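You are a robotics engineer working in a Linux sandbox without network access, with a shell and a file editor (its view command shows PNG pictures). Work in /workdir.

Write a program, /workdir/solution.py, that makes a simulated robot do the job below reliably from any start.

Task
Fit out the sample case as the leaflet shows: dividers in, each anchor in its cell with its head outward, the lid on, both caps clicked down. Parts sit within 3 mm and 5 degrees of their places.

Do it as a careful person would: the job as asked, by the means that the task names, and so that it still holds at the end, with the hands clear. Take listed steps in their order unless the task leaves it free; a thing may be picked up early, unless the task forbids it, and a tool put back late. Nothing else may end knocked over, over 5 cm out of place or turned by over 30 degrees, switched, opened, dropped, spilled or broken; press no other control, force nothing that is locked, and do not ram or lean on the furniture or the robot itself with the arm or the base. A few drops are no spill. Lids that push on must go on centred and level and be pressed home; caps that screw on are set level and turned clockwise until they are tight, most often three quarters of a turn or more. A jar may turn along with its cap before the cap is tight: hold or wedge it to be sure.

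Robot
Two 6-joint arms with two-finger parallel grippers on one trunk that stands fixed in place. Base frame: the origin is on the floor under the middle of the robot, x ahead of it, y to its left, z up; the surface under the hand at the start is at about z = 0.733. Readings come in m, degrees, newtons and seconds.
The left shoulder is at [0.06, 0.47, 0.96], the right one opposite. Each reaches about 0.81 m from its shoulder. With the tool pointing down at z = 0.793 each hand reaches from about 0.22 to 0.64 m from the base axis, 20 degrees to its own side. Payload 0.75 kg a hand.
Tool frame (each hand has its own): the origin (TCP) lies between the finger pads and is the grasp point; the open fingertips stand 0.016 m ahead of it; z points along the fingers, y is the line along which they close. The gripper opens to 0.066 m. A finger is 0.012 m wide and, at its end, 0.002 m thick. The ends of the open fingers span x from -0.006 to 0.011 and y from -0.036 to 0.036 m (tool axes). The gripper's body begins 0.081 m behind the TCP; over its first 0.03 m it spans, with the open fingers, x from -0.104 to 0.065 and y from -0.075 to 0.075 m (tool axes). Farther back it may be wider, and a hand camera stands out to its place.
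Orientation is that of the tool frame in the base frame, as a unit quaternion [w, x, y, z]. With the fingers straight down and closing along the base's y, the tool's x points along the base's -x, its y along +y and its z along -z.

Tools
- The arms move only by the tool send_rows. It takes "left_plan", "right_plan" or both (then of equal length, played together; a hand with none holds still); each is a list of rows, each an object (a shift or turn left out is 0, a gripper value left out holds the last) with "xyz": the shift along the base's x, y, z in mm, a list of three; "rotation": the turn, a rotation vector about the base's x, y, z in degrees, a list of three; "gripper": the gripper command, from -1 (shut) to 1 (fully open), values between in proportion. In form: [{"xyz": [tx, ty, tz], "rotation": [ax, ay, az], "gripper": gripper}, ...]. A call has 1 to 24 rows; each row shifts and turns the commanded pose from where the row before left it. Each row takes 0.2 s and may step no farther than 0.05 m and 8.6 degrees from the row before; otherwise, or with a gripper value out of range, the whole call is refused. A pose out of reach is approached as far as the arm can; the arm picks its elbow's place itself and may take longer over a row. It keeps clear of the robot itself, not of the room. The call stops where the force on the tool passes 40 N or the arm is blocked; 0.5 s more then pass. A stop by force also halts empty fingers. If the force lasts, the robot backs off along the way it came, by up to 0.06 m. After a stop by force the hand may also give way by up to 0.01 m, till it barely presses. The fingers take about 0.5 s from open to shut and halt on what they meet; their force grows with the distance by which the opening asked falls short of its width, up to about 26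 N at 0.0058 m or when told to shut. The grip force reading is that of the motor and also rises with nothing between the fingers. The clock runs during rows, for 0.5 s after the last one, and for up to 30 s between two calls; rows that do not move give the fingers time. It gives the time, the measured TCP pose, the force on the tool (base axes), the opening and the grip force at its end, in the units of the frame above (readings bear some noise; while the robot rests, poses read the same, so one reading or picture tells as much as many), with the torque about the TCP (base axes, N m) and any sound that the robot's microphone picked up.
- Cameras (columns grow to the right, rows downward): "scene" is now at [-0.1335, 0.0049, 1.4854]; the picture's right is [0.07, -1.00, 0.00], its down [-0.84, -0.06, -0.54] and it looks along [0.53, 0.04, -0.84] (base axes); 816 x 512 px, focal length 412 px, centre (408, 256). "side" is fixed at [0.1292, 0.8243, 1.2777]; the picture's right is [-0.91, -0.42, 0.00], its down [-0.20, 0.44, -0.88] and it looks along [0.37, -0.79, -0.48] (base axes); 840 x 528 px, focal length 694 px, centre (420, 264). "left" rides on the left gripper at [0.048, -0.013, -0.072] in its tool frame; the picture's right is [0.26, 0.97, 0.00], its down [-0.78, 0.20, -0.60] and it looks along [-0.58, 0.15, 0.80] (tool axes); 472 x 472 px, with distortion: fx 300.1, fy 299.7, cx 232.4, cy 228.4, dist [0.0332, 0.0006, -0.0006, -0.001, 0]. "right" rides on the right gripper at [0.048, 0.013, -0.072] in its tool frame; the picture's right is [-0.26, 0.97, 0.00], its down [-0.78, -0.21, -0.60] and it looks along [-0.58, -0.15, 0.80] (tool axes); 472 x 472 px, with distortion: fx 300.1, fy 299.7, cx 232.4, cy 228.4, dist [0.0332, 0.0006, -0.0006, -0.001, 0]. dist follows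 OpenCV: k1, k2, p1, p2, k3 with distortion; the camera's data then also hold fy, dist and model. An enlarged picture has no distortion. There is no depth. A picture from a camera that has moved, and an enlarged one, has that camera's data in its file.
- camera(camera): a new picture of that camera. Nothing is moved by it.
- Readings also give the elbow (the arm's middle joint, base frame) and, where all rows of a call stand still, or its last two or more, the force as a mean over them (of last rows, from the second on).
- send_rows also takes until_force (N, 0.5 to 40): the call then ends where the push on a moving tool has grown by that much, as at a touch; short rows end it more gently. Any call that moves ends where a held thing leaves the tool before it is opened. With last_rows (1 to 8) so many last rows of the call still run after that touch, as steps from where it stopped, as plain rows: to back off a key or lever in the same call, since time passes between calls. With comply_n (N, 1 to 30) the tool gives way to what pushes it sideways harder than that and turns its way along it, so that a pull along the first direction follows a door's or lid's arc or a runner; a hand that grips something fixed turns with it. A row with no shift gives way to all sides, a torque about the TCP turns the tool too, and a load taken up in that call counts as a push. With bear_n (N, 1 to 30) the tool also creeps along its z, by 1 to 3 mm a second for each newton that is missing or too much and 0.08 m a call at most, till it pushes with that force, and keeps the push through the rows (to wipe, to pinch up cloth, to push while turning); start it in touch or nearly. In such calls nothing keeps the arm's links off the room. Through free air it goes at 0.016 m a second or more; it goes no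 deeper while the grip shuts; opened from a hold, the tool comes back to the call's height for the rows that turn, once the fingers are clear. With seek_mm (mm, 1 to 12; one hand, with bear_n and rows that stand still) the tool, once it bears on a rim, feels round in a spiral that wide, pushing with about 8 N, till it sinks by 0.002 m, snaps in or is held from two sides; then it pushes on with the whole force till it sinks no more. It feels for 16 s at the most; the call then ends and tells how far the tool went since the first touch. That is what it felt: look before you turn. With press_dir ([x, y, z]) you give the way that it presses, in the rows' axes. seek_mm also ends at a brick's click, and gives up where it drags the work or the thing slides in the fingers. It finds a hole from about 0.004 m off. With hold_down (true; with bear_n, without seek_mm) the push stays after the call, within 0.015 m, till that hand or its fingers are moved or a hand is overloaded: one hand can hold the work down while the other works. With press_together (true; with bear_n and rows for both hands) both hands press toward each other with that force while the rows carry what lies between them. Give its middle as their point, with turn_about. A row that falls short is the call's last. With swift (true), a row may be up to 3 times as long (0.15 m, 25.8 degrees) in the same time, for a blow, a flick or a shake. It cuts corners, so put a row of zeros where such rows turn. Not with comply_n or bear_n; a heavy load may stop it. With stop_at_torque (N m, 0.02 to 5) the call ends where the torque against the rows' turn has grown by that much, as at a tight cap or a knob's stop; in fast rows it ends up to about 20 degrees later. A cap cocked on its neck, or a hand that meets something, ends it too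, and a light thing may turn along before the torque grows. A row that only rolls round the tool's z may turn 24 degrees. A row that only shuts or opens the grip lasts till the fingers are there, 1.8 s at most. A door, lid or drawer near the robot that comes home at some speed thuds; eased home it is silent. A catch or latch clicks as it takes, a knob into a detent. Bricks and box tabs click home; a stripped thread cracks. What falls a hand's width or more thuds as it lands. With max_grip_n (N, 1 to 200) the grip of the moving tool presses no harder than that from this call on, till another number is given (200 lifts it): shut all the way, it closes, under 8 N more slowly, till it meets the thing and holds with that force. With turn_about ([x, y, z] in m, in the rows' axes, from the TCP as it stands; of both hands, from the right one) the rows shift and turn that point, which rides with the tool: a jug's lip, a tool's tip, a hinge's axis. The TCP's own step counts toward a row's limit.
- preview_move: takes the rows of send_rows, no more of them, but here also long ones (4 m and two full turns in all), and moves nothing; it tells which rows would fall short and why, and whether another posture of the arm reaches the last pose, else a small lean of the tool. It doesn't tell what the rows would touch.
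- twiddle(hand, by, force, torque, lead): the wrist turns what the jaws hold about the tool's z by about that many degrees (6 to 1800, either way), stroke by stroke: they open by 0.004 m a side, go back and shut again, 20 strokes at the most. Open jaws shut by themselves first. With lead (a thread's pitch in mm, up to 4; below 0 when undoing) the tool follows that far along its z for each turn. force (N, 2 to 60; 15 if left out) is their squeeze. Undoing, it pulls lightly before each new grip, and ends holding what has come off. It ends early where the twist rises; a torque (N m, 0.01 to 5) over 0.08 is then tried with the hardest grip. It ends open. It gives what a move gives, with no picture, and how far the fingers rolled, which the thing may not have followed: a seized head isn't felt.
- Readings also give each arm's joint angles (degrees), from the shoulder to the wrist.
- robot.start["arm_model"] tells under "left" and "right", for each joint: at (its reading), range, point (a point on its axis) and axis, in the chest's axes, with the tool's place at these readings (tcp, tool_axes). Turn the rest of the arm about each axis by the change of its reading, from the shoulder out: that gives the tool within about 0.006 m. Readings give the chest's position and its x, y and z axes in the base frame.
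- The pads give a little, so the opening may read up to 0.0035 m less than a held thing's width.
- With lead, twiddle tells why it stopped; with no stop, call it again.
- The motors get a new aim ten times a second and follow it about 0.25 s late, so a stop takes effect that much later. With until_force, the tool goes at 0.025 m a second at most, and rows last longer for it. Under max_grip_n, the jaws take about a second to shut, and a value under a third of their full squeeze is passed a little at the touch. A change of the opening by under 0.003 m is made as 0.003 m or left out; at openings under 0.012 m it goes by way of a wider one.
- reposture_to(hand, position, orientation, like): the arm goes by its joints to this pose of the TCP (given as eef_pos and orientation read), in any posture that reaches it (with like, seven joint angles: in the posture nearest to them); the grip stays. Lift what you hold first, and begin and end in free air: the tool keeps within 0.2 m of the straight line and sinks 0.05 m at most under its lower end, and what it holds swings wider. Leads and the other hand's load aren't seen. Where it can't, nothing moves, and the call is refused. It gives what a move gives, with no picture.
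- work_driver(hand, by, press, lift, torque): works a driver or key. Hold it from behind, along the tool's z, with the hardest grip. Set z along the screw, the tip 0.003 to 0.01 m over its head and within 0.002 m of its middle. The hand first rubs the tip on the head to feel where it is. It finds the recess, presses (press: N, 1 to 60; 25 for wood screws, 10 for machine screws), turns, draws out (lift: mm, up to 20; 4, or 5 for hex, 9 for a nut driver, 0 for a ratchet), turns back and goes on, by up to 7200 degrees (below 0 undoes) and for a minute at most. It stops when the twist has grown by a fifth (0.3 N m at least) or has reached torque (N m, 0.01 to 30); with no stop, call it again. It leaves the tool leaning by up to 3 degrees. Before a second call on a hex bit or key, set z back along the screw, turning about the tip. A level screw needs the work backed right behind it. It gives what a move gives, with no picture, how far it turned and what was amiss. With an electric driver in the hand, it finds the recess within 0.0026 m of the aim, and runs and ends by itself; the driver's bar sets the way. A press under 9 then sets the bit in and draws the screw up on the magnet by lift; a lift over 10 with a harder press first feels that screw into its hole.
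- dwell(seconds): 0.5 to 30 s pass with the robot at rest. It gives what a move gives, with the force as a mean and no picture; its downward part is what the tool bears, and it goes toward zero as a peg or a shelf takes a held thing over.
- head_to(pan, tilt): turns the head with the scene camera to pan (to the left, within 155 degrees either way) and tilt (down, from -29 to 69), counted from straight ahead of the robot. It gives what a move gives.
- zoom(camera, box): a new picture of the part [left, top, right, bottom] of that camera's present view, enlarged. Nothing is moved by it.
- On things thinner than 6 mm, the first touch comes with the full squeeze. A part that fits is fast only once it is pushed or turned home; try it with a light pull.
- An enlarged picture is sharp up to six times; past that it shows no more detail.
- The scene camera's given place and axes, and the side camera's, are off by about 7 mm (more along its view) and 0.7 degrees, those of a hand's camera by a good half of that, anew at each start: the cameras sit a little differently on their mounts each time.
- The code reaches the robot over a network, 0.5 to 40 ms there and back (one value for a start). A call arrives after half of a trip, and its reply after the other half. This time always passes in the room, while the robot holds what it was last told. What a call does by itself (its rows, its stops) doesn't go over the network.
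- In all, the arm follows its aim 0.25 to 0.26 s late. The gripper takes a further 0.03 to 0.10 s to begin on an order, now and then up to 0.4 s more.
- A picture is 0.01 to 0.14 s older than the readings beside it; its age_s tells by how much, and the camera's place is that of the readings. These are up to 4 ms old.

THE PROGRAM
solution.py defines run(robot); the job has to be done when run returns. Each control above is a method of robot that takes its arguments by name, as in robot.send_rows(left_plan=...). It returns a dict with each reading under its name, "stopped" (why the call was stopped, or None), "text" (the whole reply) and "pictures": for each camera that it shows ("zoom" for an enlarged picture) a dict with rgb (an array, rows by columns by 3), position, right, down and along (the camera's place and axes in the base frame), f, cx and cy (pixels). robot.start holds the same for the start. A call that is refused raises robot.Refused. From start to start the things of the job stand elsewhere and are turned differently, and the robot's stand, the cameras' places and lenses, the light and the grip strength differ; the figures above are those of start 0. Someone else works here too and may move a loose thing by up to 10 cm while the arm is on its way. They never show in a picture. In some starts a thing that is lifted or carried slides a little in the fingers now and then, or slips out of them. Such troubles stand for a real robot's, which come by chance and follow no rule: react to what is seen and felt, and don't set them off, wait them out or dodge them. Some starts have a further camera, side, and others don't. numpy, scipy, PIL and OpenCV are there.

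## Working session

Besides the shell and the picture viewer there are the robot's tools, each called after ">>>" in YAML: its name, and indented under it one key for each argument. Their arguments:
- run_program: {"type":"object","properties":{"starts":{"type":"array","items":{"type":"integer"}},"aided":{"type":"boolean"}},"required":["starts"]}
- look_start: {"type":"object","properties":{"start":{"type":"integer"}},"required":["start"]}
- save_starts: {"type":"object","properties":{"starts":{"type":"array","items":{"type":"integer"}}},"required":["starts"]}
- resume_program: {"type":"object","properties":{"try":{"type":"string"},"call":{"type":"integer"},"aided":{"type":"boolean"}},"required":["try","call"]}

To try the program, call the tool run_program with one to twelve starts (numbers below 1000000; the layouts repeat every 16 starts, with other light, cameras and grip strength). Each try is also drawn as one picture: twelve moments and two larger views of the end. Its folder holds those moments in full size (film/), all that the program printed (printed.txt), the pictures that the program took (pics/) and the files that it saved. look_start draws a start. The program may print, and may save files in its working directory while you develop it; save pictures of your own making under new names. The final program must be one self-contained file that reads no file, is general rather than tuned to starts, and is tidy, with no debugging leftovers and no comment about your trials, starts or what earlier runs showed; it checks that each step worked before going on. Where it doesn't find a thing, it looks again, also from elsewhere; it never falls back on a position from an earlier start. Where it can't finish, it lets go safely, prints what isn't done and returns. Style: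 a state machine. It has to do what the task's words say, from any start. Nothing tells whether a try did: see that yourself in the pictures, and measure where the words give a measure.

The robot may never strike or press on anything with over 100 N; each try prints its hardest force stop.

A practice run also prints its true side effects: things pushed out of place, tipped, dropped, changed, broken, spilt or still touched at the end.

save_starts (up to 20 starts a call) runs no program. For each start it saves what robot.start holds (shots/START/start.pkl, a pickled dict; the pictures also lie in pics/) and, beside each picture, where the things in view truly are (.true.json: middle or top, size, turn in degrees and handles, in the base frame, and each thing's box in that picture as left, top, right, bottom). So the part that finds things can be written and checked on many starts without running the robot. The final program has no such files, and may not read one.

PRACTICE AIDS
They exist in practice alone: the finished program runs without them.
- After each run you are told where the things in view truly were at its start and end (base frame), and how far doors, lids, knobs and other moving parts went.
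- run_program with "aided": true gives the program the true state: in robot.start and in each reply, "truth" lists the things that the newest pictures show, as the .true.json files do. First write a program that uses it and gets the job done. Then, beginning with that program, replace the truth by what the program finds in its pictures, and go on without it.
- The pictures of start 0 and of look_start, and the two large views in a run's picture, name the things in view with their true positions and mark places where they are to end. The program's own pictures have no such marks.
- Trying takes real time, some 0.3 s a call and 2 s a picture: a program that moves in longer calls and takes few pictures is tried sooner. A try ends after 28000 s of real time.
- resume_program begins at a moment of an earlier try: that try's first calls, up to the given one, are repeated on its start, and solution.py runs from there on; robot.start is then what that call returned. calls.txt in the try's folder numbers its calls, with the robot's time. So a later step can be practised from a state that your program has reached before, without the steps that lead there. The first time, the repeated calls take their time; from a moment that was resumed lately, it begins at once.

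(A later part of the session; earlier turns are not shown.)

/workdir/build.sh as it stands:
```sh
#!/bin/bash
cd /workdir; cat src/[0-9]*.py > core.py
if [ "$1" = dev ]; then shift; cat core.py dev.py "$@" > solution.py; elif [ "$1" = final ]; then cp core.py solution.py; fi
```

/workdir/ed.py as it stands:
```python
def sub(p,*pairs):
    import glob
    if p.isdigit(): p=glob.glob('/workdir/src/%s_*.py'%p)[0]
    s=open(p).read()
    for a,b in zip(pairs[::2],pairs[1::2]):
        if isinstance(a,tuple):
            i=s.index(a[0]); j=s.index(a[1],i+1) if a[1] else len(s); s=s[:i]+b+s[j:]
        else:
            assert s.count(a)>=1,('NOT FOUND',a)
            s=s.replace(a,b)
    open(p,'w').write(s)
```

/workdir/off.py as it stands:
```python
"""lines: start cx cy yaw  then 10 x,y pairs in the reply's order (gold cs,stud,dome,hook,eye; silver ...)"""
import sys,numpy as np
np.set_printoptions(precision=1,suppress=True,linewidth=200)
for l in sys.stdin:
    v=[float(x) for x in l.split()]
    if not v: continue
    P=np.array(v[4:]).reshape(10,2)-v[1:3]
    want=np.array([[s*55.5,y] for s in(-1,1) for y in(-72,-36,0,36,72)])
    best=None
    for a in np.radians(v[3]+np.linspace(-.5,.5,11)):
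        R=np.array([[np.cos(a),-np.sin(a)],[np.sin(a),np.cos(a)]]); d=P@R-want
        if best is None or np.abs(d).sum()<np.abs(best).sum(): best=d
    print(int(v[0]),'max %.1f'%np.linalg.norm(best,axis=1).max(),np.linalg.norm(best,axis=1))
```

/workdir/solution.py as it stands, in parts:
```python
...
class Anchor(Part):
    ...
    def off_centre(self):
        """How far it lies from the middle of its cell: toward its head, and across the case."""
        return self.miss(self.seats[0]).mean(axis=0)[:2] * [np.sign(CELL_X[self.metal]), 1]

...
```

```bash
cd /workdir; grep -E "STROKE|OFF|ROLLED|INSPECT|TRUE|SETBACK|CRASH|Error" runs/077_start322/printed.txt | cut -c1-170
```

```text
   9 1470 INSPECT x [-0.2 -0.4 -2.3 -0.6 -1.2  0.2 -0.2 -0.5 -0.2 -0.5] y [-0.8 -0.2 -0.2 -0.6  0.5 -1.3 -0.8  0.2 -0.6  0.2] not seated ['lid', 'first cap', 'second cap'
   9 1470    TRUE x [-0.6 -0.3  2.   0.5  0.8  0.2 -0.5 -1.1 -0.7 -0.5] y [-0.2  0.6  0.5  0.   0.8 -0.8 -0.1  0.6  0.4  1.2]
  17 1494     OFF [-2.1 -0.1] [2.  0.5 0.8]
  21 1498     OFF [-2.  -0.1] [2.  0.5 0.8]
  24 1498     OFF [-2.  -0.1] [2.  0.5 0.8]
  29 1506     OFF [-2.  -0.1] [2.  0.5 0.8]
  30 1511     STROKE 8 3.5
  33 1511     OFF [-2.  -0.1] [ 2.   0.5 -0.2]
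  34 1517     STROKE 1 2.4
  37 1517     OFF [-1.8  0.1] [ 2.   0.5 -0.2]
  38 1522     STROKE 1 2.2
  41 1522     OFF [-1.5  0.3] [ 2.   0.5 -0.2]
  42 1528     STROKE 1 2.0
  45 1528     OFF [-1.4  0.6] [ 1.9  1.5 -0.2]
  46 1533     STROKE 1 2.5
  49 1533     OFF [-1.1  0.7] [ 0.9  1.4 -0.2]
  50 1539     STROKE 1 2.0
  55 1545     OFF [-1.1  0.8] [ 0.9  1.4 -0.2]
  55 1545 ROLLED gold dome anchor right 8 [-2.3 -0.2] [2.  0.5 0.8] -> [-1.1  0.8] [ 0.9  1.4 -0.2]
  60 1551     OFF [-2.1  0.7] [2.3 0.8 0.4]
  63 1551     OFF [-2.2  0.7] [2.3 0.8 0.4]
  70 1562     OFF [-1.9  0.7] [2.3 0.8 0.4]
  71 1568     STROKE 8 3.5
  74 1568     OFF [-1.2  0.6] [1.3 0.7 0.4]
  75 1573     STROKE 1 3.0
  80 1580     OFF [-1.2  0.6] [1.3 0.7 0.4]
  80 1580 ROLLED gold countersunk anchor right 8 [-2.1  0.5] [2.3 0.8 0.4] -> [-1.2  0.6] [1.3 0.7 0.4]
  88 1605     OFF [-2.3 -0.1] [1.7 0.6 0.7]
  91 1605     OFF [-2.4 -0.1] [1.7 0.6 0.7]
  96 1614     OFF [-2.4 -0.1] [1.7 0.6 0.7]
  97 1620     STROKE 8 3.5
 100 1620     OFF [-2.2 -0.6] [ 1.8 -0.4  0.7]
 101 1625     STROKE 1 2.6
 104 1625     OFF [-2.1 -0.3] [ 1.8 -0.4  0.7]
 105 1631     STROKE 1 2.5
 108 1631     OFF [-0.5 -1.2] [-0.2 -0.7  0.7]
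 109 1637     STROKE 1 2.0
 114 1643     OFF [-0.5 -1.2] [-0.2 -0.7  0.7]
 114 1643 ROLLED gold hook anchor left 8 [-2.1 -0.3] [1.7 0.6 0.7] -> [-0.5 -1.2] [-0.2 -0.7  0.7]
 119 1650     OFF [-1.8 -0.5] [-2.7  0.4 -0.1]
 123 1654     OFF [-1.6 -0.5] [-2.7  0.4 -0.1]
 126 1654     OFF [-1.7 -0.6] [-2.7  0.4 -0.1]
 133 1665     OFF [-1.5 -0.6] [-2.7  0.4 -0.1]
 137 1669     OFF [-1.5 -0.6] [-2.7  0.4 -0.1]
 138 1674     STROKE 8 3.5
 141 1674     OFF [-1.9 -0.4] [-2.7  0.4 -0.1]
 142 1680     STROKE 1 2.3
 145 1680     OFF [-2.  -0.5] [-2.7  0.4 -0.1]
 146 1685     STROKE 1 2.4
 149 1685     OFF [-2.  -0.6] [-2.7  0.4 -0.1]
 150 1691     STROKE 1 2.9
 153 1691     OFF [-1.9 -0.3] [-2.7  0.4 -0.1]
 154 1696     STROKE 1 3.3
 157 1696     OFF [-1.9 -0.5] [-2.7  0.4 -0.1]
 158 1702     STROKE 1 3.8
 161 1702     OFF [-1.8 -0.5] [-2.7  0.4 -0.1]
 162 1707     STROKE 1 4.2
 165 1707     OFF [-1.9 -0.5] [-1.7  0.5 -0.1]
 166 1712     STROKE 1 4.8
 169 1712     OFF [-1.6 -0.4] [-1.7  0.5 -0.1]
 170 1718     STROKE 1 4.0
 173 1718     OFF [-1.1 -0.2] [-1.9  1.5 -0.1]
 174 1723     STROKE 1 3.5
 179 1730     OFF [-1.4 -0.3] [-1.7  0.5 -0.1]
 179 1730 ROLLED silver stud anchor left 8 [-2.  -0.6] [-2.7  0.4 -0.1] -> [-1.4 -0.3] [-1.7  0.5 -0.1]
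 185 1742     OFF [-1.2 -1. ] [-2.  -0.1  0.7]
 190 1748     OFF [-1.4 -1. ] [-2.  -0.1  0.7]
 193 1748     OFF [-1.4 -1. ] [-2.  -0.1  0.7]
 200 1760     OFF [-1.5 -1. ] [-2.  -0.1  0.7]
 207 1768     OFF [-1.5 -1. ] [-2.  -0.1  0.7]
 208 1774     STROKE 8 3.5
 211 1774     OFF [-0.8 -0.8] [-1.  -0.   0.7]
 212 1780     STROKE 1 3.0
 217 1786     OFF [-1.1 -0.8] [-1.  -0.   0.7]
 217 1786 ROLLED silver hook anchor left 8 [-1.1 -0.9] [-2.  -0.1  0.7] -> [-1.1 -0.8] [-1.  -0.   0.7]
 222 1793     OFF [-1.6 -1.3] [-1.8 -0.8  0.9]
 225 1793     OFF [-1.6 -1.4] [-1.8 -0.8  0.9]
 229 1802     OFF [-1.7 -1.3] [-1.8 -0.8  0.9]
 230 1808     STROKE 8 3.5
 233 1808     OFF [-1.6 -1. ] [-1.9  0.2 -0.1]
 234 1814     STROKE 1 2.0
 237 1814     OFF [-1.6 -1. ] [-1.9  0.2 -0.1]
 238 1820     STROKE 1 2.0
 241 1820     OFF [-1.4 -0.7] [ 0.1  0.4 -0.1]
 242 1825     STROKE 1 2.5
 245 1825     OFF [-1.  -0.6] [ 0.1  0.4 -0.1]
 246 1831     STROKE 1 2.0
 251 1837     OFF [-0.4 -0.3] [ 0.1  0.4 -0.1]
 251 1837 ROLLED silver eye anchor left 8 [-1.5 -1.2] [-1.8 -0.8  0.9] -> [-0.4 -0.3] [ 0.1  0.4 -0.1]
 259 1858     OFF [-2.  -0.5] [ 2.   0.  -0.1]
 262 1858     OFF [-1.9 -0.5] [ 2.   0.  -0.1]
 266 1865     OFF [-1.8 -0.5] [ 2.   0.  -0.1]
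 267 1870     STROKE 8 3.5
 270 1870     OFF [-1.9 -0.5] [ 2.   0.  -0.1]
 271 1875     STROKE 1 2.3
 274 1875     OFF [-1.9 -0.5] [ 2.   0.  -0.1]
 275 1880     STROKE 1 2.3
 278 1880     OFF [-1.4 -0.1] [ 2.   0.  -0.1]
 279 1886     STROKE 1 2.0
 282 1886     OFF [-1.2  0.1] [ 0.9  0.9 -0.1]
 283 1891     STROKE 1 1.5
 288 1898     OFF [-0.9  0.2] [ 0.9  0.9 -0.1]
 288 1898 ROLLED gold stud anchor right 8 [-2.4 -0.6] [ 2.   0.  -0.1] -> [-0.9  0.2] [ 0.9  0.9 -0.1]
 296 1918 INSPECT x [-0.1 -0.7 -1.3 -0.8 -1.7  0.1 -1.4 -0.5 -1.7 -0.7] y [-0.8 -1.3  0.6  0.2  0.4 -0.5 -0.7  0.3 -0.5 -0. ] not seated ['lid', 'first cap', 'second cap'
 296 1918    TRUE x [-0.6 -0.2  0.9  0.9  1.3  0.1 -1.  -1.3 -1.7 -0.5] y [-0.2 -0.7  1.4  0.9  0.7  0.4 -0.   1.6  0.5  1.2]
```

```bash
cd /workdir && cat > tmp/e1.py <<'E'
from ed import sub
sub('88','anchor.off_centre()[0] > -1.3:','anchor.off_centre()[0] > -1.1:')
E
./py tmp/e1.py && ./build.sh final && ./py tmp/unused.py && ./py -c "import solution; print('imports')" && cp solution.py tmp/final_v3.py && rm -rf tmp/src_078 && cp -r src tmp/src_078 && wc -l solution.py && grep -n "open(\|pickle\|truth\|imwrite" solution.py
```

```text
[]
attrs never read {'__doc__'}
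grasps 1299 {'final'}
suits 1303 {'leeway', 'hand'}
hand_for 1310 {'final'}
grasps 1323 {'final'}
grasps 1374 {'final'}
grasps 1488 {'final'}
120
[]
imports
2793 solution.py
```

>>> run_program:
  starts: [364,365,366,367,368,369,370,371,372,373,374,375]

```text
start 364: the program ran to its end; ended at 1591 s after 1122 calls; force stops 0; side effects: none; picture: runs/078_start364/film.png
truly, at the start (base frame, m): wooden sample case middle [0.446, -0.032, 0.749], turned -92.0 degrees; red cross divider middle [0.282, -0.378, 0.748], turned -90.0 degrees; white long divider middle [0.308, -0.378, 0.748], turned -90.0 degrees; white long divider middle [0.334, -0.377, 0.748], turned -90.0 degrees; white long divider middle [0.36, -0.377, 0.748], turned -90.0 degrees; white long divider middle [0.386, -0.377, 0.748], turned -90.0 degrees; gold countersunk anchor middle [0.478, 0.313, 0.734], turned 92.0 degrees; gold stud anchor middle [0.319, 0.189, 0.734], turned 97.0 degrees; gold dome anchor middle [0.534, 0.353, 0.734], turned -102.0 degrees; gold hook anchor middle [0.392, 0.178, 0.735], turned 75.0 degrees; gold eye anchor middle [0.298, 0.319, 0.735], turned 99.0 degrees; silver countersunk anchor middle [0.377, 0.337, 0.734], turned -83.0 degrees; silver stud anchor middle [0.544, 0.231, 0.734], turned 94.0 degrees; silver dome anchor middle [0.251, 0.121, 0.734], turned -89.0 degrees; silver hook anchor middle [0.498, 0.196, 0.735], turned -86.0 degrees; silver eye anchor middle [0.423, 0.314, 0.735], turned 92.0 degrees
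truly, at the end (base frame, m): wooden sample case middle [0.351, 0.023, 0.749], turned -82.0 degrees; red cross divider middle [0.351, 0.023, 0.745], turned 8.0 degrees; white long divider middle [0.298, 0.015, 0.745], turned -82.0 degrees; white long divider middle [0.333, 0.02, 0.745], turned -82.0 degrees; white long divider middle [0.369, 0.025, 0.745], turned -82.0 degrees; white long divider middle [0.404, 0.031, 0.745], turned -82.0 degrees; gold countersunk anchor middle [0.272, 0.067, 0.74], turned 55.0 degrees; gold stud anchor middle [0.308, 0.071, 0.741], turned 49.0 degrees; gold dome anchor middle [0.342, 0.078, 0.741], turned 51.0 degrees; gold hook anchor middle [0.379, 0.082, 0.741], turned 8.0 degrees; gold eye anchor middle [0.414, 0.087, 0.741], turned 100.0 degrees; silver countersunk anchor middle [0.288, -0.042, 0.74], turned -82.0 degrees; silver stud anchor middle [0.325, -0.038, 0.741], turned -72.0 degrees; silver dome anchor middle [0.358, -0.033, 0.74], turned -82.0 degrees; silver hook anchor middle [0.394, -0.027, 0.741], turned -173.0 degrees; silver eye anchor middle [0.43, -0.021, 0.742], turned -119.0 degrees
The case is fitted out and closed.

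start 365: the program ran to its end; ended at 1489 s after 1019 calls; force stops 0; side effects: none; picture: runs/078_start365/film.png
truly, at the start (base frame, m): wooden sample case middle [0.598, 0.027, 0.746], turned -80.0 degrees; red cross divider middle [0.375, -0.292, 0.745], turned -87.0 degrees; white long divider middle [0.401, -0.29, 0.745], turned -87.0 degrees; white long divider middle [0.427, -0.289, 0.745], turned -87.0 degrees; white long divider middle [0.453, -0.288, 0.745], turned -87.0 degrees; white long divider middle [0.479, -0.287, 0.745], turned -87.0 degrees; gold countersunk anchor middle [0.584, 0.389, 0.731], turned 93.0 degrees; gold stud anchor middle [0.47, 0.274, 0.731], turned 91.0 degrees; gold dome anchor middle [0.701, 0.324, 0.731], turned -69.0 degrees; gold hook anchor middle [0.524, 0.27, 0.732], turned 96.0 degrees; gold eye anchor middle [0.386, 0.396, 0.732], turned 111.0 degrees; silver countersunk anchor middle [0.444, 0.391, 0.731], turned -89.0 degrees; silver stud anchor middle [0.625, 0.266, 0.731], turned 89.0 degrees; silver dome anchor middle [0.408, 0.208, 0.731], turned -77.0 degrees; silver hook anchor middle [0.573, 0.252, 0.732], turned -89.0 degrees; silver eye anchor middle [0.517, 0.396, 0.732], turned 81.0 degrees
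truly, at the end (base frame, m): wooden sample case middle [0.377, 0.041, 0.746], turned -90.0 degrees; red cross divider middle [0.377, 0.041, 0.742], turned 180.0 degrees; white long divider middle [0.322, 0.041, 0.742], turned -90.0 degrees; white long divider middle [0.359, 0.042, 0.742], turned -90.0 degrees; white long divider middle [0.395, 0.041, 0.742], turned -90.0 degrees; white long divider middle [0.43, 0.041, 0.742], turned -90.0 degrees; gold countersunk anchor middle [0.306, 0.098, 0.737], turned 148.0 degrees; gold stud anchor middle [0.34, 0.097, 0.738], turned 51.0 degrees; gold dome anchor middle [0.377, 0.097, 0.738], turned 7.0 degrees; gold hook anchor middle [0.414, 0.096, 0.738], turned 0.0 degrees; gold eye anchor middle [0.449, 0.095, 0.739], turned 118.0 degrees; silver countersunk anchor middle [0.304, -0.014, 0.737], turned -90.0 degrees; silver stud anchor middle [0.338, -0.014, 0.738], turned -5.0 degrees; silver dome anchor middle [0.376, -0.013, 0.738], turned -105.0 degrees; silver hook anchor middle [0.412, -0.014, 0.738], turned 179.0 degrees; silver eye anchor middle [0.449, -0.014, 0.739], turned -124.0 degrees
The case is fitted out and closed.

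start 366: the program ran to its end; ended at 1801 s after 1275 calls; force stops 0; side effects: none; picture: runs/078_start366/film.png
truly, at the start (base frame, m): wooden sample case middle [0.452, 0.015, 0.746], turned -93.0 degrees; red cross divider middle [0.27, -0.268, 0.744], turned -91.0 degrees; white long divider middle [0.296, -0.268, 0.744], turned -91.0 degrees; white long divider middle [0.322, -0.268, 0.744], turned -91.0 degrees; white long divider middle [0.348, -0.269, 0.744], turned -91.0 degrees; white long divider middle [0.374, -0.269, 0.744], turned -91.0 degrees; gold countersunk anchor middle [0.519, 0.416, 0.73], turned 81.0 degrees; gold stud anchor middle [0.372, 0.239, 0.731], turned 90.0 degrees; gold dome anchor middle [0.605, 0.364, 0.731], turned -126.0 degrees; gold hook anchor middle [0.445, 0.233, 0.732], turned 76.0 degrees; gold eye anchor middle [0.313, 0.277, 0.732], turned 105.0 degrees; silver countersunk anchor middle [0.374, 0.384, 0.73], turned -93.0 degrees; silver stud anchor middle [0.617, 0.124, 0.731], turned 90.0 degrees; silver dome anchor middle [0.287, 0.124, 0.731], turned -106.0 degrees; silver hook anchor middle [0.516, 0.295, 0.732], turned -75.0 degrees; silver eye anchor middle [0.44, 0.391, 0.732], turned 92.0 degrees
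truly, at the end (base frame, m): wooden sample case middle [0.347, 0.021, 0.746], turned -84.0 degrees; red cross divider middle [0.347, 0.021, 0.741], turned -174.0 degrees; white long divider middle [0.293, 0.015, 0.741], turned 96.0 degrees; white long divider middle [0.329, 0.019, 0.741], turned -84.0 degrees; white long divider middle [0.365, 0.022, 0.741], turned -84.0 degrees; white long divider middle [0.401, 0.027, 0.741], turned -84.0 degrees; gold countersunk anchor middle [0.27, 0.068, 0.737], turned 110.0 degrees; gold stud anchor middle [0.306, 0.072, 0.737], turned 80.0 degrees; gold dome anchor middle [0.341, 0.076, 0.737], turned 97.0 degrees; gold hook anchor middle [0.377, 0.079, 0.738], turned 6.0 degrees; gold eye anchor middle [0.411, 0.083, 0.738], turned 98.0 degrees; silver countersunk anchor middle [0.282, -0.043, 0.737], turned -83.0 degrees; silver stud anchor middle [0.316, -0.038, 0.737], turned 1.0 degrees; silver dome anchor middle [0.354, -0.035, 0.737], turned -105.0 degrees; silver hook anchor middle [0.389, -0.03, 0.738], turned -174.0 degrees; silver eye anchor middle [0.426, -0.026, 0.738], turned -147.0 degrees
The case is fitted out and closed.

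start 367: the program ran to its end; ended at 1610 s after 1131 calls; force stops 0; side effects: none; picture: runs/078_start367/film.png
truly, at the start (base frame, m): wooden sample case middle [0.478, 0.074, 0.745], turned 5.0 degrees; red cross divider middle [0.339, -0.258, 0.744], turned -55.0 degrees; white long divider middle [0.36, -0.243, 0.744], turned -55.0 degrees; white long divider middle [0.382, -0.228, 0.744], turned -55.0 degrees; white long divider middle [0.403, -0.213, 0.744], turned -55.0 degrees; white long divider middle [0.424, -0.198, 0.744], turned -55.0 degrees; gold countersunk anchor middle [0.48, 0.434, 0.73], turned 88.0 degrees; gold stud anchor middle [0.378, 0.315, 0.73], turned 102.0 degrees; gold dome anchor middle [0.639, 0.351, 0.731], turned -108.0 degrees; gold hook anchor middle [0.441, 0.252, 0.731], turned 94.0 degrees; gold eye anchor middle [0.254, 0.412, 0.731], turned 94.0 degrees; silver countersunk anchor middle [0.364, 0.441, 0.73], turned -96.0 degrees; silver stud anchor middle [0.56, 0.259, 0.73], turned 93.0 degrees; silver dome anchor middle [0.316, 0.293, 0.731], turned -72.0 degrees; silver hook anchor middle [0.487, 0.264, 0.731], turned -84.0 degrees; silver eye anchor middle [0.426, 0.438, 0.731], turned 99.0 degrees
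truly, at the end (base frame, m): wooden sample case middle [0.354, 0.044, 0.745], turned 25.0 degrees; red cross divider middle [0.354, 0.044, 0.741], turned -65.0 degrees; white long divider middle [0.377, -0.006, 0.741], turned 25.0 degrees; white long divider middle [0.362, 0.027, 0.741], turned 25.0 degrees; white long divider middle [0.346, 0.059, 0.741], turned 25.0 degrees; white long divider middle [0.331, 0.093, 0.741], turned 25.0 degrees; gold countersunk anchor middle [0.335, -0.045, 0.736], turned -113.0 degrees; gold stud anchor middle [0.319, -0.013, 0.737], turned -141.0 degrees; gold dome anchor middle [0.304, 0.02, 0.737], turned -134.0 degrees; gold hook anchor middle [0.289, 0.053, 0.737], turned 115.0 degrees; gold eye anchor middle [0.274, 0.084, 0.738], turned 153.0 degrees; silver countersunk anchor middle [0.434, 0.002, 0.736], turned 25.0 degrees; silver stud anchor middle [0.42, 0.034, 0.737], turned 25.0 degrees; silver dome anchor middle [0.404, 0.067, 0.737], turned 21.0 degrees; silver hook anchor middle [0.389, 0.099, 0.737], turned -64.0 degrees; silver eye anchor middle [0.374, 0.132, 0.738], turned 26.0 degrees
The case is fitted out and closed.

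start 368: the program ran to its end; ended at 1811 s after 1259 calls; force stops 0; side effects: none; picture: runs/078_start368/film.png
truly, at the start (base frame, m): wooden sample case middle [0.49, -0.068, 0.75], turned -92.0 degrees; red cross divider middle [0.301, -0.331, 0.749], turned -108.0 degrees; white long divider middle [0.326, -0.339, 0.749], turned -108.0 degrees; white long divider middle [0.35, -0.347, 0.749], turned -108.0 degrees; white long divider middle [0.375, -0.355, 0.749], turned -108.0 degrees; white long divider middle [0.4, -0.364, 0.749], turned -108.0 degrees; gold countersunk anchor middle [0.51, 0.313, 0.735], turned 81.0 degrees; gold stud anchor middle [0.335, 0.17, 0.736], turned 117.0 degrees; gold dome anchor middle [0.705, 0.206, 0.736], turned -52.0 degrees; gold hook anchor middle [0.431, 0.142, 0.737], turned 107.0 degrees; gold eye anchor middle [0.298, 0.288, 0.737], turned 82.0 degrees; silver countersunk anchor middle [0.401, 0.326, 0.735], turned -91.0 degrees; silver stud anchor middle [0.6, 0.149, 0.736], turned 95.0 degrees; silver dome anchor middle [0.299, 0.05, 0.736], turned -111.0 degrees; silver hook anchor middle [0.503, 0.166, 0.737], turned -87.0 degrees; silver eye anchor middle [0.45, 0.301, 0.737], turned 87.0 degrees
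truly, at the end (base frame, m): wooden sample case middle [0.351, 0.025, 0.75], turned -82.0 degrees; red cross divider middle [0.351, 0.025, 0.746], turned -172.0 degrees; white long divider middle [0.297, 0.017, 0.746], turned -82.0 degrees; white long divider middle [0.333, 0.022, 0.746], turned -82.0 degrees; white long divider middle [0.369, 0.027, 0.746], turned -82.0 degrees; white long divider middle [0.404, 0.033, 0.746], turned -82.0 degrees; gold countersunk anchor middle [0.272, 0.07, 0.741], turned 94.0 degrees; gold stud anchor middle [0.306, 0.074, 0.742], turned 66.0 degrees; gold dome anchor middle [0.344, 0.079, 0.742], turned 39.0 degrees; gold hook anchor middle [0.378, 0.084, 0.742], turned 8.0 degrees; gold eye anchor middle [0.414, 0.09, 0.743], turned 135.0 degrees; silver countersunk anchor middle [0.288, -0.04, 0.741], turned -82.0 degrees; silver stud anchor middle [0.323, -0.035, 0.742], turned 2.0 degrees; silver dome anchor middle [0.36, -0.03, 0.742], turned -138.0 degrees; silver hook anchor middle [0.394, -0.024, 0.742], turned -172.0 degrees; silver eye anchor middle [0.43, -0.02, 0.743], turned -92.0 degrees
Setback: the right arm stopped: stopped in row 6 (right hand): the held thing left the tool; the commanded pose is now the measured one.
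The case is fitted out and closed.

start 369: the program ran to its end; ended at 1682 s after 1166 calls; force stops 0; side effects: none; picture: runs/078_start369/film.png
truly, at the start (base frame, m): wooden sample case middle [0.553, 0.057, 0.748], turned -91.0 degrees; red cross divider middle [0.339, -0.237, 0.747], turned -105.0 degrees; white long divider middle [0.365, -0.244, 0.747], turned -105.0 degrees; white long divider middle [0.39, -0.251, 0.747], turned -105.0 degrees; white long divider middle [0.415, -0.258, 0.747], turned -105.0 degrees; white long divider middle [0.44, -0.264, 0.747], turned -105.0 degrees; gold countersunk anchor middle [0.544, 0.451, 0.733], turned 94.0 degrees; gold stud anchor middle [0.404, 0.188, 0.733], turned 90.0 degrees; gold dome anchor middle [0.692, 0.425, 0.733], turned -109.0 degrees; gold hook anchor middle [0.481, 0.267, 0.734], turned 96.0 degrees; gold eye anchor middle [0.342, 0.422, 0.734], turned 122.0 degrees; silver countersunk anchor middle [0.422, 0.405, 0.733], turned -94.0 degrees; silver stud anchor middle [0.638, 0.288, 0.733], turned 106.0 degrees; silver dome anchor middle [0.341, 0.236, 0.733], turned -73.0 degrees; silver hook anchor middle [0.572, 0.309, 0.734], turned -93.0 degrees; silver eye anchor middle [0.486, 0.453, 0.734], turned 106.0 degrees
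truly, at the end (base frame, m): wooden sample case middle [0.35, 0.026, 0.748], turned -91.0 degrees; red cross divider middle [0.35, 0.026, 0.744], turned 179.0 degrees; white long divider middle [0.296, 0.027, 0.744], turned -91.0 degrees; white long divider middle [0.332, 0.026, 0.744], turned -91.0 degrees; white long divider middle [0.368, 0.025, 0.744], turned -91.0 degrees; white long divider middle [0.405, 0.025, 0.744], turned -91.0 degrees; gold countersunk anchor middle [0.28, 0.083, 0.739], turned 86.0 degrees; gold stud anchor middle [0.315, 0.082, 0.74], turned 96.0 degrees; gold dome anchor middle [0.35, 0.082, 0.74], turned 5.0 degrees; gold hook anchor middle [0.388, 0.08, 0.74], turned -1.0 degrees; gold eye anchor middle [0.422, 0.079, 0.741], turned 40.0 degrees; silver countersunk anchor middle [0.278, -0.029, 0.739], turned -150.0 degrees; silver stud anchor middle [0.314, -0.029, 0.74], turned -8.0 degrees; silver dome anchor middle [0.349, -0.03, 0.74], turned -92.0 degrees; silver hook anchor middle [0.385, -0.029, 0.74], turned 179.0 degrees; silver eye anchor middle [0.421, -0.031, 0.741], turned -91.0 degrees
Setback: the silver hook anchor has rolled on.
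Setback: the second cap is not where it was.
The case is fitted out and closed.

start 370: the program ran to its end; ended at 1866 s after 1298 calls; force stops 0; side effects: none; picture: runs/078_start370/film.png
truly, at the start (base frame, m): wooden sample case middle [0.572, -0.122, 0.765], turned 11.0 degrees; red cross divider middle [0.324, -0.388, 0.763], turned -104.0 degrees; white long divider middle [0.349, -0.394, 0.763], turned -104.0 degrees; white long divider middle [0.374, -0.4, 0.763], turned -104.0 degrees; white long divider middle [0.4, -0.407, 0.763], turned -104.0 degrees; white long divider middle [0.425, -0.413, 0.763], turned -104.0 degrees; gold countersunk anchor middle [0.71, 0.149, 0.749], turned 82.0 degrees; gold stud anchor middle [0.467, 0.099, 0.75], turned 77.0 degrees; gold dome anchor middle [0.622, 0.296, 0.75], turned -80.0 degrees; gold hook anchor middle [0.537, 0.13, 0.751], turned 73.0 degrees; gold eye anchor middle [0.38, 0.29, 0.751], turned 79.0 degrees; silver countersunk anchor middle [0.476, 0.295, 0.749], turned -95.0 degrees; silver stud anchor middle [0.651, 0.12, 0.75], turned 91.0 degrees; silver dome anchor middle [0.394, 0.144, 0.75], turned -107.0 degrees; silver hook anchor middle [0.602, 0.132, 0.751], turned -97.0 degrees; silver eye anchor middle [0.53, 0.279, 0.751], turned 68.0 degrees
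truly, at the end (base frame, m): wooden sample case middle [0.361, 0.046, 0.765], turned 86.0 degrees; red cross divider middle [0.36, 0.046, 0.76], turned 176.0 degrees; white long divider middle [0.306, 0.05, 0.76], turned -94.0 degrees; white long divider middle [0.342, 0.047, 0.76], turned -94.0 degrees; white long divider middle [0.378, 0.045, 0.76], turned -94.0 degrees; white long divider middle [0.414, 0.043, 0.76], turned -94.0 degrees; gold countersunk anchor middle [0.429, -0.014, 0.756], turned -12.0 degrees; gold stud anchor middle [0.392, -0.012, 0.756], turned -133.0 degrees; gold dome anchor middle [0.356, -0.008, 0.756], turned -153.0 degrees; gold hook anchor middle [0.321, -0.007, 0.757], turned 176.0 degrees; gold eye anchor middle [0.286, -0.005, 0.757], turned -75.0 degrees; silver countersunk anchor middle [0.437, 0.096, 0.756], turned 128.0 degrees; silver stud anchor middle [0.401, 0.099, 0.756], turned 171.0 degrees; silver dome anchor middle [0.365, 0.102, 0.756], turned 117.0 degrees; silver hook anchor middle [0.329, 0.103, 0.757], turned -3.0 degrees; silver eye anchor middle [0.292, 0.105, 0.757], turned 20.0 degrees
The case is fitted out and closed.

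start 371: the program ran to its end; ended at 1622 s after 1172 calls; force stops 0; side effects: none; picture: runs/078_start371/film.png
truly, at the start (base frame, m): wooden sample case middle [0.529, -0.036, 0.764], turned -91.0 degrees; red cross divider middle [0.327, -0.387, 0.762], turned -67.0 degrees; white long divider middle [0.351, -0.377, 0.762], turned -67.0 degrees; white long divider middle [0.375, -0.367, 0.762], turned -67.0 degrees; white long divider middle [0.399, -0.356, 0.762], turned -67.0 degrees; white long divider middle [0.423, -0.346, 0.762], turned -67.0 degrees; gold countersunk anchor middle [0.502, 0.343, 0.749], turned 91.0 degrees; gold stud anchor middle [0.378, 0.142, 0.749], turned 68.0 degrees; gold dome anchor middle [0.646, 0.213, 0.749], turned -100.0 degrees; gold hook anchor middle [0.442, 0.226, 0.75], turned 95.0 degrees; gold eye anchor middle [0.323, 0.351, 0.75], turned 92.0 degrees; silver countersunk anchor middle [0.374, 0.327, 0.749], turned -79.0 degrees; silver stud anchor middle [0.59, 0.206, 0.749], turned 94.0 degrees; silver dome anchor middle [0.298, 0.165, 0.749], turned -90.0 degrees; silver hook anchor middle [0.529, 0.227, 0.75], turned -76.0 degrees; silver eye anchor middle [0.433, 0.346, 0.75], turned 102.0 degrees
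truly, at the end (base frame, m): wooden sample case middle [0.353, 0.031, 0.764], turned -90.0 degrees; red cross divider middle [0.354, 0.031, 0.759], turned 0.0 degrees; white long divider middle [0.299, 0.031, 0.759], turned -90.0 degrees; white long divider middle [0.336, 0.031, 0.759], turned -90.0 degrees; white long divider middle [0.372, 0.031, 0.759], turned -90.0 degrees; white long divider middle [0.408, 0.031, 0.759], turned -90.0 degrees; gold countersunk anchor middle [0.281, 0.087, 0.755], turned 60.0 degrees; gold stud anchor middle [0.316, 0.086, 0.755], turned 67.0 degrees; gold dome anchor middle [0.352, 0.086, 0.756], turned 8.0 degrees; gold hook anchor middle [0.388, 0.087, 0.756], turned -1.0 degrees; gold eye anchor middle [0.424, 0.085, 0.757], turned 95.0 degrees; silver countersunk anchor middle [0.281, -0.026, 0.755], turned 0.0 degrees; silver stud anchor middle [0.316, -0.024, 0.755], turned -5.0 degrees; silver dome anchor middle [0.351, -0.023, 0.756], turned -10.0 degrees; silver hook anchor middle [0.39, -0.024, 0.756], turned -178.0 degrees; silver eye anchor middle [0.423, -0.025, 0.757], turned -17.0 degrees
The case is fitted out and closed.

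start 372: the program ran to its end; ended at 1749 s after 1171 calls; force stops 0; side effects: none; picture: runs/078_start372/film.png
truly, at the start (base frame, m): wooden sample case middle [0.548, -0.027, 0.763], turned 100.0 degrees; red cross divider middle [0.389, -0.324, 0.762], turned -96.0 degrees; white long divider middle [0.415, -0.327, 0.762], turned -96.0 degrees; white long divider middle [0.441, -0.33, 0.762], turned -96.0 degrees; white long divider middle [0.467, -0.332, 0.762], turned -96.0 degrees; white long divider middle [0.493, -0.335, 0.762], turned -96.0 degrees; gold countersunk anchor middle [0.573, 0.355, 0.748], turned 80.0 degrees; gold stud anchor middle [0.47, 0.222, 0.748], turned 98.0 degrees; gold dome anchor middle [0.739, 0.365, 0.748], turned -124.0 degrees; gold hook anchor middle [0.523, 0.196, 0.749], turned 90.0 degrees; gold eye anchor middle [0.352, 0.313, 0.749], turned 88.0 degrees; silver countersunk anchor middle [0.448, 0.385, 0.748], turned -98.0 degrees; silver stud anchor middle [0.666, 0.197, 0.748], turned 95.0 degrees; silver dome anchor middle [0.377, 0.14, 0.748], turned -85.0 degrees; silver hook anchor middle [0.588, 0.203, 0.749], turned -103.0 degrees; silver eye anchor middle [0.5, 0.374, 0.749], turned 90.0 degrees
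truly, at the end (base frame, m): wooden sample case middle [0.367, 0.029, 0.763], turned 90.0 degrees; red cross divider middle [0.367, 0.029, 0.759], turned -180.0 degrees; white long divider middle [0.313, 0.029, 0.759], turned -90.0 degrees; white long divider middle [0.349, 0.029, 0.759], turned -90.0 degrees; white long divider middle [0.384, 0.029, 0.759], turned -90.0 degrees; white long divider middle [0.421, 0.029, 0.759], turned -90.0 degrees; gold countersunk anchor middle [0.438, -0.026, 0.754], turned -47.0 degrees; gold stud anchor middle [0.402, -0.025, 0.755], turned -90.0 degrees; gold dome anchor middle [0.367, -0.025, 0.755], turned -173.0 degrees; gold hook anchor middle [0.331, -0.027, 0.755], turned -180.0 degrees; gold eye anchor middle [0.295, -0.026, 0.756], turned -94.0 degrees; silver countersunk anchor middle [0.438, 0.085, 0.754], turned 38.0 degrees; silver stud anchor middle [0.402, 0.085, 0.755], turned 174.0 degrees; silver dome anchor middle [0.366, 0.085, 0.755], turned 90.0 degrees; silver hook anchor middle [0.332, 0.084, 0.755], turned -1.0 degrees; silver eye anchor middle [0.293, 0.084, 0.756], turned 33.0 degrees
Setback: the gold hook anchor has rolled on.
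The case is fitted out and closed.

start 373: the program ran to its end; ended at 1833 s after 1287 calls; force stops 0; side effects: none; picture: runs/078_start373/film.png
truly, at the start (base frame, m): wooden sample case middle [0.495, 0.01, 0.753], turned -89.0 degrees; red cross divider middle [0.309, -0.305, 0.751], turned -87.0 degrees; white long divider middle [0.335, -0.304, 0.751], turned -87.0 degrees; white long divider middle [0.361, -0.303, 0.751], turned -87.0 degrees; white long divider middle [0.387, -0.301, 0.751], turned -87.0 degrees; white long divider middle [0.413, -0.3, 0.751], turned -87.0 degrees; gold countersunk anchor middle [0.537, 0.35, 0.737], turned 99.0 degrees; gold stud anchor middle [0.402, 0.216, 0.738], turned 81.0 degrees; gold dome anchor middle [0.587, 0.365, 0.738], turned -90.0 degrees; gold hook anchor middle [0.475, 0.229, 0.739], turned 89.0 degrees; gold eye anchor middle [0.33, 0.405, 0.739], turned 89.0 degrees; silver countersunk anchor middle [0.419, 0.413, 0.737], turned -92.0 degrees; silver stud anchor middle [0.581, 0.219, 0.738], turned 98.0 degrees; silver dome anchor middle [0.347, 0.147, 0.738], turned -87.0 degrees; silver hook anchor middle [0.527, 0.234, 0.739], turned -90.0 degrees; silver eye anchor middle [0.47, 0.364, 0.739], turned 87.0 degrees
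truly, at the end (base frame, m): wooden sample case middle [0.358, 0.042, 0.753], turned -89.0 degrees; red cross divider middle [0.358, 0.042, 0.748], turned 1.0 degrees; white long divider middle [0.304, 0.042, 0.748], turned -89.0 degrees; white long divider middle [0.34, 0.042, 0.748], turned -89.0 degrees; white long divider middle [0.376, 0.042, 0.748], turned -89.0 degrees; white long divider middle [0.412, 0.044, 0.748], turned -89.0 degrees; gold countersunk anchor middle [0.286, 0.097, 0.744], turned 123.0 degrees; gold stud anchor middle [0.321, 0.097, 0.744], turned 91.0 degrees; gold dome anchor middle [0.358, 0.098, 0.744], turned 117.0 degrees; gold hook anchor middle [0.394, 0.099, 0.745], turned 1.0 degrees; gold eye anchor middle [0.428, 0.099, 0.745], turned 90.0 degrees; silver countersunk anchor middle [0.286, -0.015, 0.744], turned -15.0 degrees; silver stud anchor middle [0.323, -0.014, 0.744], turned -5.0 degrees; silver dome anchor middle [0.36, -0.013, 0.744], turned -94.0 degrees; silver hook anchor middle [0.395, -0.012, 0.745], turned -179.0 degrees; silver eye anchor middle [0.431, -0.011, 0.745], turned -89.0 degrees
Setback: the lid is not where it was.
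The case is fitted out and closed.

start 374: the program ran to its end; ended at 1559 s after 1070 calls; force stops 0; side effects: none; picture: runs/078_start374/film.png
truly, at the start (base frame, m): wooden sample case middle [0.502, -0.013, 0.751], turned -74.0 degrees; red cross divider middle [0.308, -0.343, 0.75], turned -86.0 degrees; white long divider middle [0.334, -0.341, 0.75], turned -86.0 degrees; white long divider middle [0.36, -0.339, 0.75], turned -86.0 degrees; white long divider middle [0.386, -0.337, 0.75], turned -86.0 degrees; white long divider middle [0.411, -0.336, 0.75], turned -86.0 degrees; gold countersunk anchor middle [0.463, 0.366, 0.736], turned 100.0 degrees; gold stud anchor middle [0.351, 0.204, 0.736], turned 68.0 degrees; gold dome anchor middle [0.59, 0.309, 0.736], turned -84.0 degrees; gold hook anchor middle [0.421, 0.209, 0.737], turned 97.0 degrees; gold eye anchor middle [0.26, 0.315, 0.737], turned 99.0 degrees; silver countersunk anchor middle [0.329, 0.358, 0.736], turned -82.0 degrees; silver stud anchor middle [0.549, 0.211, 0.736], turned 95.0 degrees; silver dome anchor middle [0.277, 0.191, 0.736], turned -87.0 degrees; silver hook anchor middle [0.478, 0.239, 0.737], turned -75.0 degrees; silver eye anchor middle [0.387, 0.33, 0.737], turned 88.0 degrees
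truly, at the end (base frame, m): wooden sample case middle [0.361, -0.005, 0.751], turned -64.0 degrees; red cross divider middle [0.361, -0.005, 0.747], turned -154.0 degrees; white long divider middle [0.312, -0.029, 0.747], turned -64.0 degrees; white long divider middle [0.345, -0.014, 0.747], turned -64.0 degrees; white long divider middle [0.377, 0.002, 0.747], turned -64.0 degrees; white long divider middle [0.41, 0.018, 0.747], turned -64.0 degrees; gold countersunk anchor middle [0.272, 0.013, 0.742], turned 95.0 degrees; gold stud anchor middle [0.304, 0.03, 0.743], turned 116.0 degrees; gold dome anchor middle [0.338, 0.044, 0.743], turned 115.0 degrees; gold hook anchor middle [0.369, 0.06, 0.743], turned 26.0 degrees; gold eye anchor middle [0.402, 0.076, 0.744], turned 117.0 degrees; silver countersunk anchor middle [0.319, -0.086, 0.742], turned -65.0 degrees; silver stud anchor middle [0.352, -0.071, 0.743], turned -37.0 degrees; silver dome anchor middle [0.385, -0.055, 0.743], turned 19.0 degrees; silver hook anchor middle [0.417, -0.039, 0.743], turned -154.0 degrees; silver eye anchor middle [0.449, -0.023, 0.744], turned -65.0 degrees
Setback: the gold hook anchor has rolled on.
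The case is fitted out and closed.

start 375: the program ran to its end; ended at 1669 s after 1168 calls; force stops 0; side effects: none; picture: runs/078_start375/film.png
truly, at the start (base frame, m): wooden sample case middle [0.551, -0.008, 0.762], turned 84.0 degrees; red cross divider middle [0.251, -0.327, 0.76], turned -100.0 degrees; white long divider middle [0.276, -0.332, 0.76], turned -100.0 degrees; white long divider middle [0.302, -0.337, 0.76], turned -100.0 degrees; white long divider middle [0.327, -0.341, 0.76], turned -100.0 degrees; white long divider middle [0.353, -0.346, 0.76], turned -100.0 degrees; gold countersunk anchor middle [0.556, 0.351, 0.747], turned 73.0 degrees; gold stud anchor middle [0.403, 0.199, 0.747], turned 84.0 degrees; gold dome anchor middle [0.672, 0.346, 0.747], turned -112.0 degrees; gold hook anchor middle [0.458, 0.212, 0.748], turned 86.0 degrees; gold eye anchor middle [0.33, 0.272, 0.748], turned 107.0 degrees; silver countersunk anchor middle [0.434, 0.336, 0.747], turned -113.0 degrees; silver stud anchor middle [0.644, 0.21, 0.747], turned 63.0 degrees; silver dome anchor middle [0.326, 0.153, 0.747], turned -73.0 degrees; silver hook anchor middle [0.568, 0.205, 0.748], turned -86.0 degrees; silver eye anchor middle [0.497, 0.359, 0.748], turned 80.0 degrees
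truly, at the end (base frame, m): wooden sample case middle [0.353, 0.036, 0.762], turned 95.0 degrees; red cross divider middle [0.353, 0.036, 0.757], turned 5.0 degrees; white long divider middle [0.299, 0.032, 0.757], turned -85.0 degrees; white long divider middle [0.335, 0.035, 0.757], turned -85.0 degrees; white long divider middle [0.371, 0.037, 0.757], turned -85.0 degrees; white long divider middle [0.407, 0.041, 0.757], turned -85.0 degrees; gold countersunk anchor middle [0.429, -0.013, 0.753], turned -159.0 degrees; gold stud anchor middle [0.392, -0.017, 0.753], turned -105.0 degrees; gold dome anchor middle [0.356, -0.019, 0.754], turned -169.0 degrees; gold hook anchor middle [0.321, -0.022, 0.754], turned -176.0 degrees; gold eye anchor middle [0.285, -0.024, 0.755], turned -88.0 degrees; silver countersunk anchor middle [0.419, 0.097, 0.753], turned 95.0 degrees; silver stud anchor middle [0.384, 0.095, 0.753], turned 178.0 degrees; silver dome anchor middle [0.348, 0.093, 0.754], turned 97.0 degrees; silver hook anchor middle [0.313, 0.089, 0.754], turned 4.0 degrees; silver eye anchor middle [0.277, 0.086, 0.755], turned 95.0 degrees
Setback: the gold hook anchor has rolled on.
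The case is fitted out and closed.
```

```bash
cd /workdir && ./py off.py <<'E'
364 351 23 -82 272 67 308 71 342 78 379 82 414 87 288 -42 325 -38 358 -33 394 -27 430 -21
365 377 41 -90 306 98 340 97 377 97 414 96 449 95 304 -14 338 -14 376 -13 412 -14 449 -14
366 347 21 -84 270 68 306 72 341 76 377 79 411 83 282 -43 316 -38 354 -35 389 -30 426 -26
367 354 44 25 335 -45 319 -13 304 20 289 53 274 84 434 2 420 34 404 67 389 99 374 132
368 351 25 -82 272 70 306 74 344 79 378 84 414 90 288 -40 323 -35 360 -30 394 -24 430 -20
369 350 26 -91 280 83 315 82 350 82 388 80 422 79 278 -29 314 -29 349 -30 385 -29 421 -31
370 361 46 86 429 -14 392 -12 356 -8 321 -7 286 -5 437 96 401 99 365 102 329 103 292 105
371 353 31 -90 281 87 316 86 352 86 388 87 424 85 281 -26 316 -24 351 -23 390 -24 423 -25
372 367 29 90 438 -26 402 -25 367 -25 331 -27 295 -26 438 85 402 85 366 85 332 84 293 84
373 358 42 -89 286 97 321 97 358 98 394 99 428 99 286 -15 323 -14 360 -13 395 -12 431 -11
374 361 -5 -64 272 13 304 30 338 44 369 60 402 76 319 -86 352 -71 385 -55 417 -39 449 -23
375 353 36 95 429 -13 392 -17 356 -19 321 -22 285 -24 419 97 384 95 348 93 313 89 277 86
E
ls runs/078_start368/film; ls runs/078_start368/pics | tail -6; cat fin.py | cut -c1-250; grep -n "left the tool" runs/078_start368/calls.txt | cut -c1-200
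```

```text
364 max 2.1 [0.8 1.9 1.2 1.  1.2 0.5 2.1 1.3 0.5 0.8]
365 max 2.5 [1.  1.5 0.7 0.5 1.  0.5 2.5 1.6 1.  1.2]
366 max 1.8 [0.7 1.  0.2 1.2 1.8 0.9 1.4 1.2 0.1 1.3]
367 max 1.8 [0.8 0.9 0.5 0.5 1.8 0.9 1.1 0.6 1.1 0.8]
368 max 1.9 [0.1 1.9 1.2 1.3 0.6 0.6 0.1 1.3 1.  0.1]
369 max 1.6 [1.1 0.1 1.1 1.3 1.6 1.2 1.  0.5 1.1 0.3]
370 max 1.8 [0.4 1.  1.8 0.3 1.  0.5 0.3 0.6 0.9 1.7]
371 max 2.5 [0.5 1.1 1.1 1.1 1.8 1.5 1.1 2.5 1.1 2.1]
372 max 1.9 [1.4 1.9 1.5 0.5 1.1 0.6 0.7 0.8 1.4 1.6]
373 max 1.4 [1.4 0.2 1.2 1.3 0.9 1.1 0.2 1.1 0.8 1.1]
374 max 1.4 [0.9 0.7 1.4 0.8 0.2 1.1 0.6 0.1 0.7 1.3]
375 max 1.8 [0.7 1.3 1.4 0.5 1.1 1.4 1.  1.8 0.6 0.3]
00_0s.png
01_61s.png
02_107s.png
03_194s.png
04_272s.png
05_426s.png
06_597s.png
07_865s.png
08_1017s.png
09_1256s.png
10_1469s.png
11_1811s.png
991_zoom.json
991_zoom.png
996_zoom.json
996_zoom.png
997_zoom.json
997_zoom.png
"""final true offsets from the last truth in the log (aided) or from result text"""
import sys,glob,pickle,numpy as np,re,os
np.set_printoptions(precision=1,suppress=True,linewidth=200)
CY={"eye":72,"hook":36,"dome":0,"stud":-36,"countersunk":-72}
for d in sorted(glob.glob(f'runs/{sys.argv[1]}*')):
    L=open(d+'/printed.txt').read().split('\n')
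    print('==',d[5:])
    for pat in ('INSPECT','TRUE'):
        l=[x for x in L if pat in x]
        if l: print(re.sub(r'\s+',' ',l[-1])[:230])
    for x in L:
        if re.search('Setback|Giving|Not done|CRASH|Error|STOPPED|SOUND',x): print('   ',x[:150])
```

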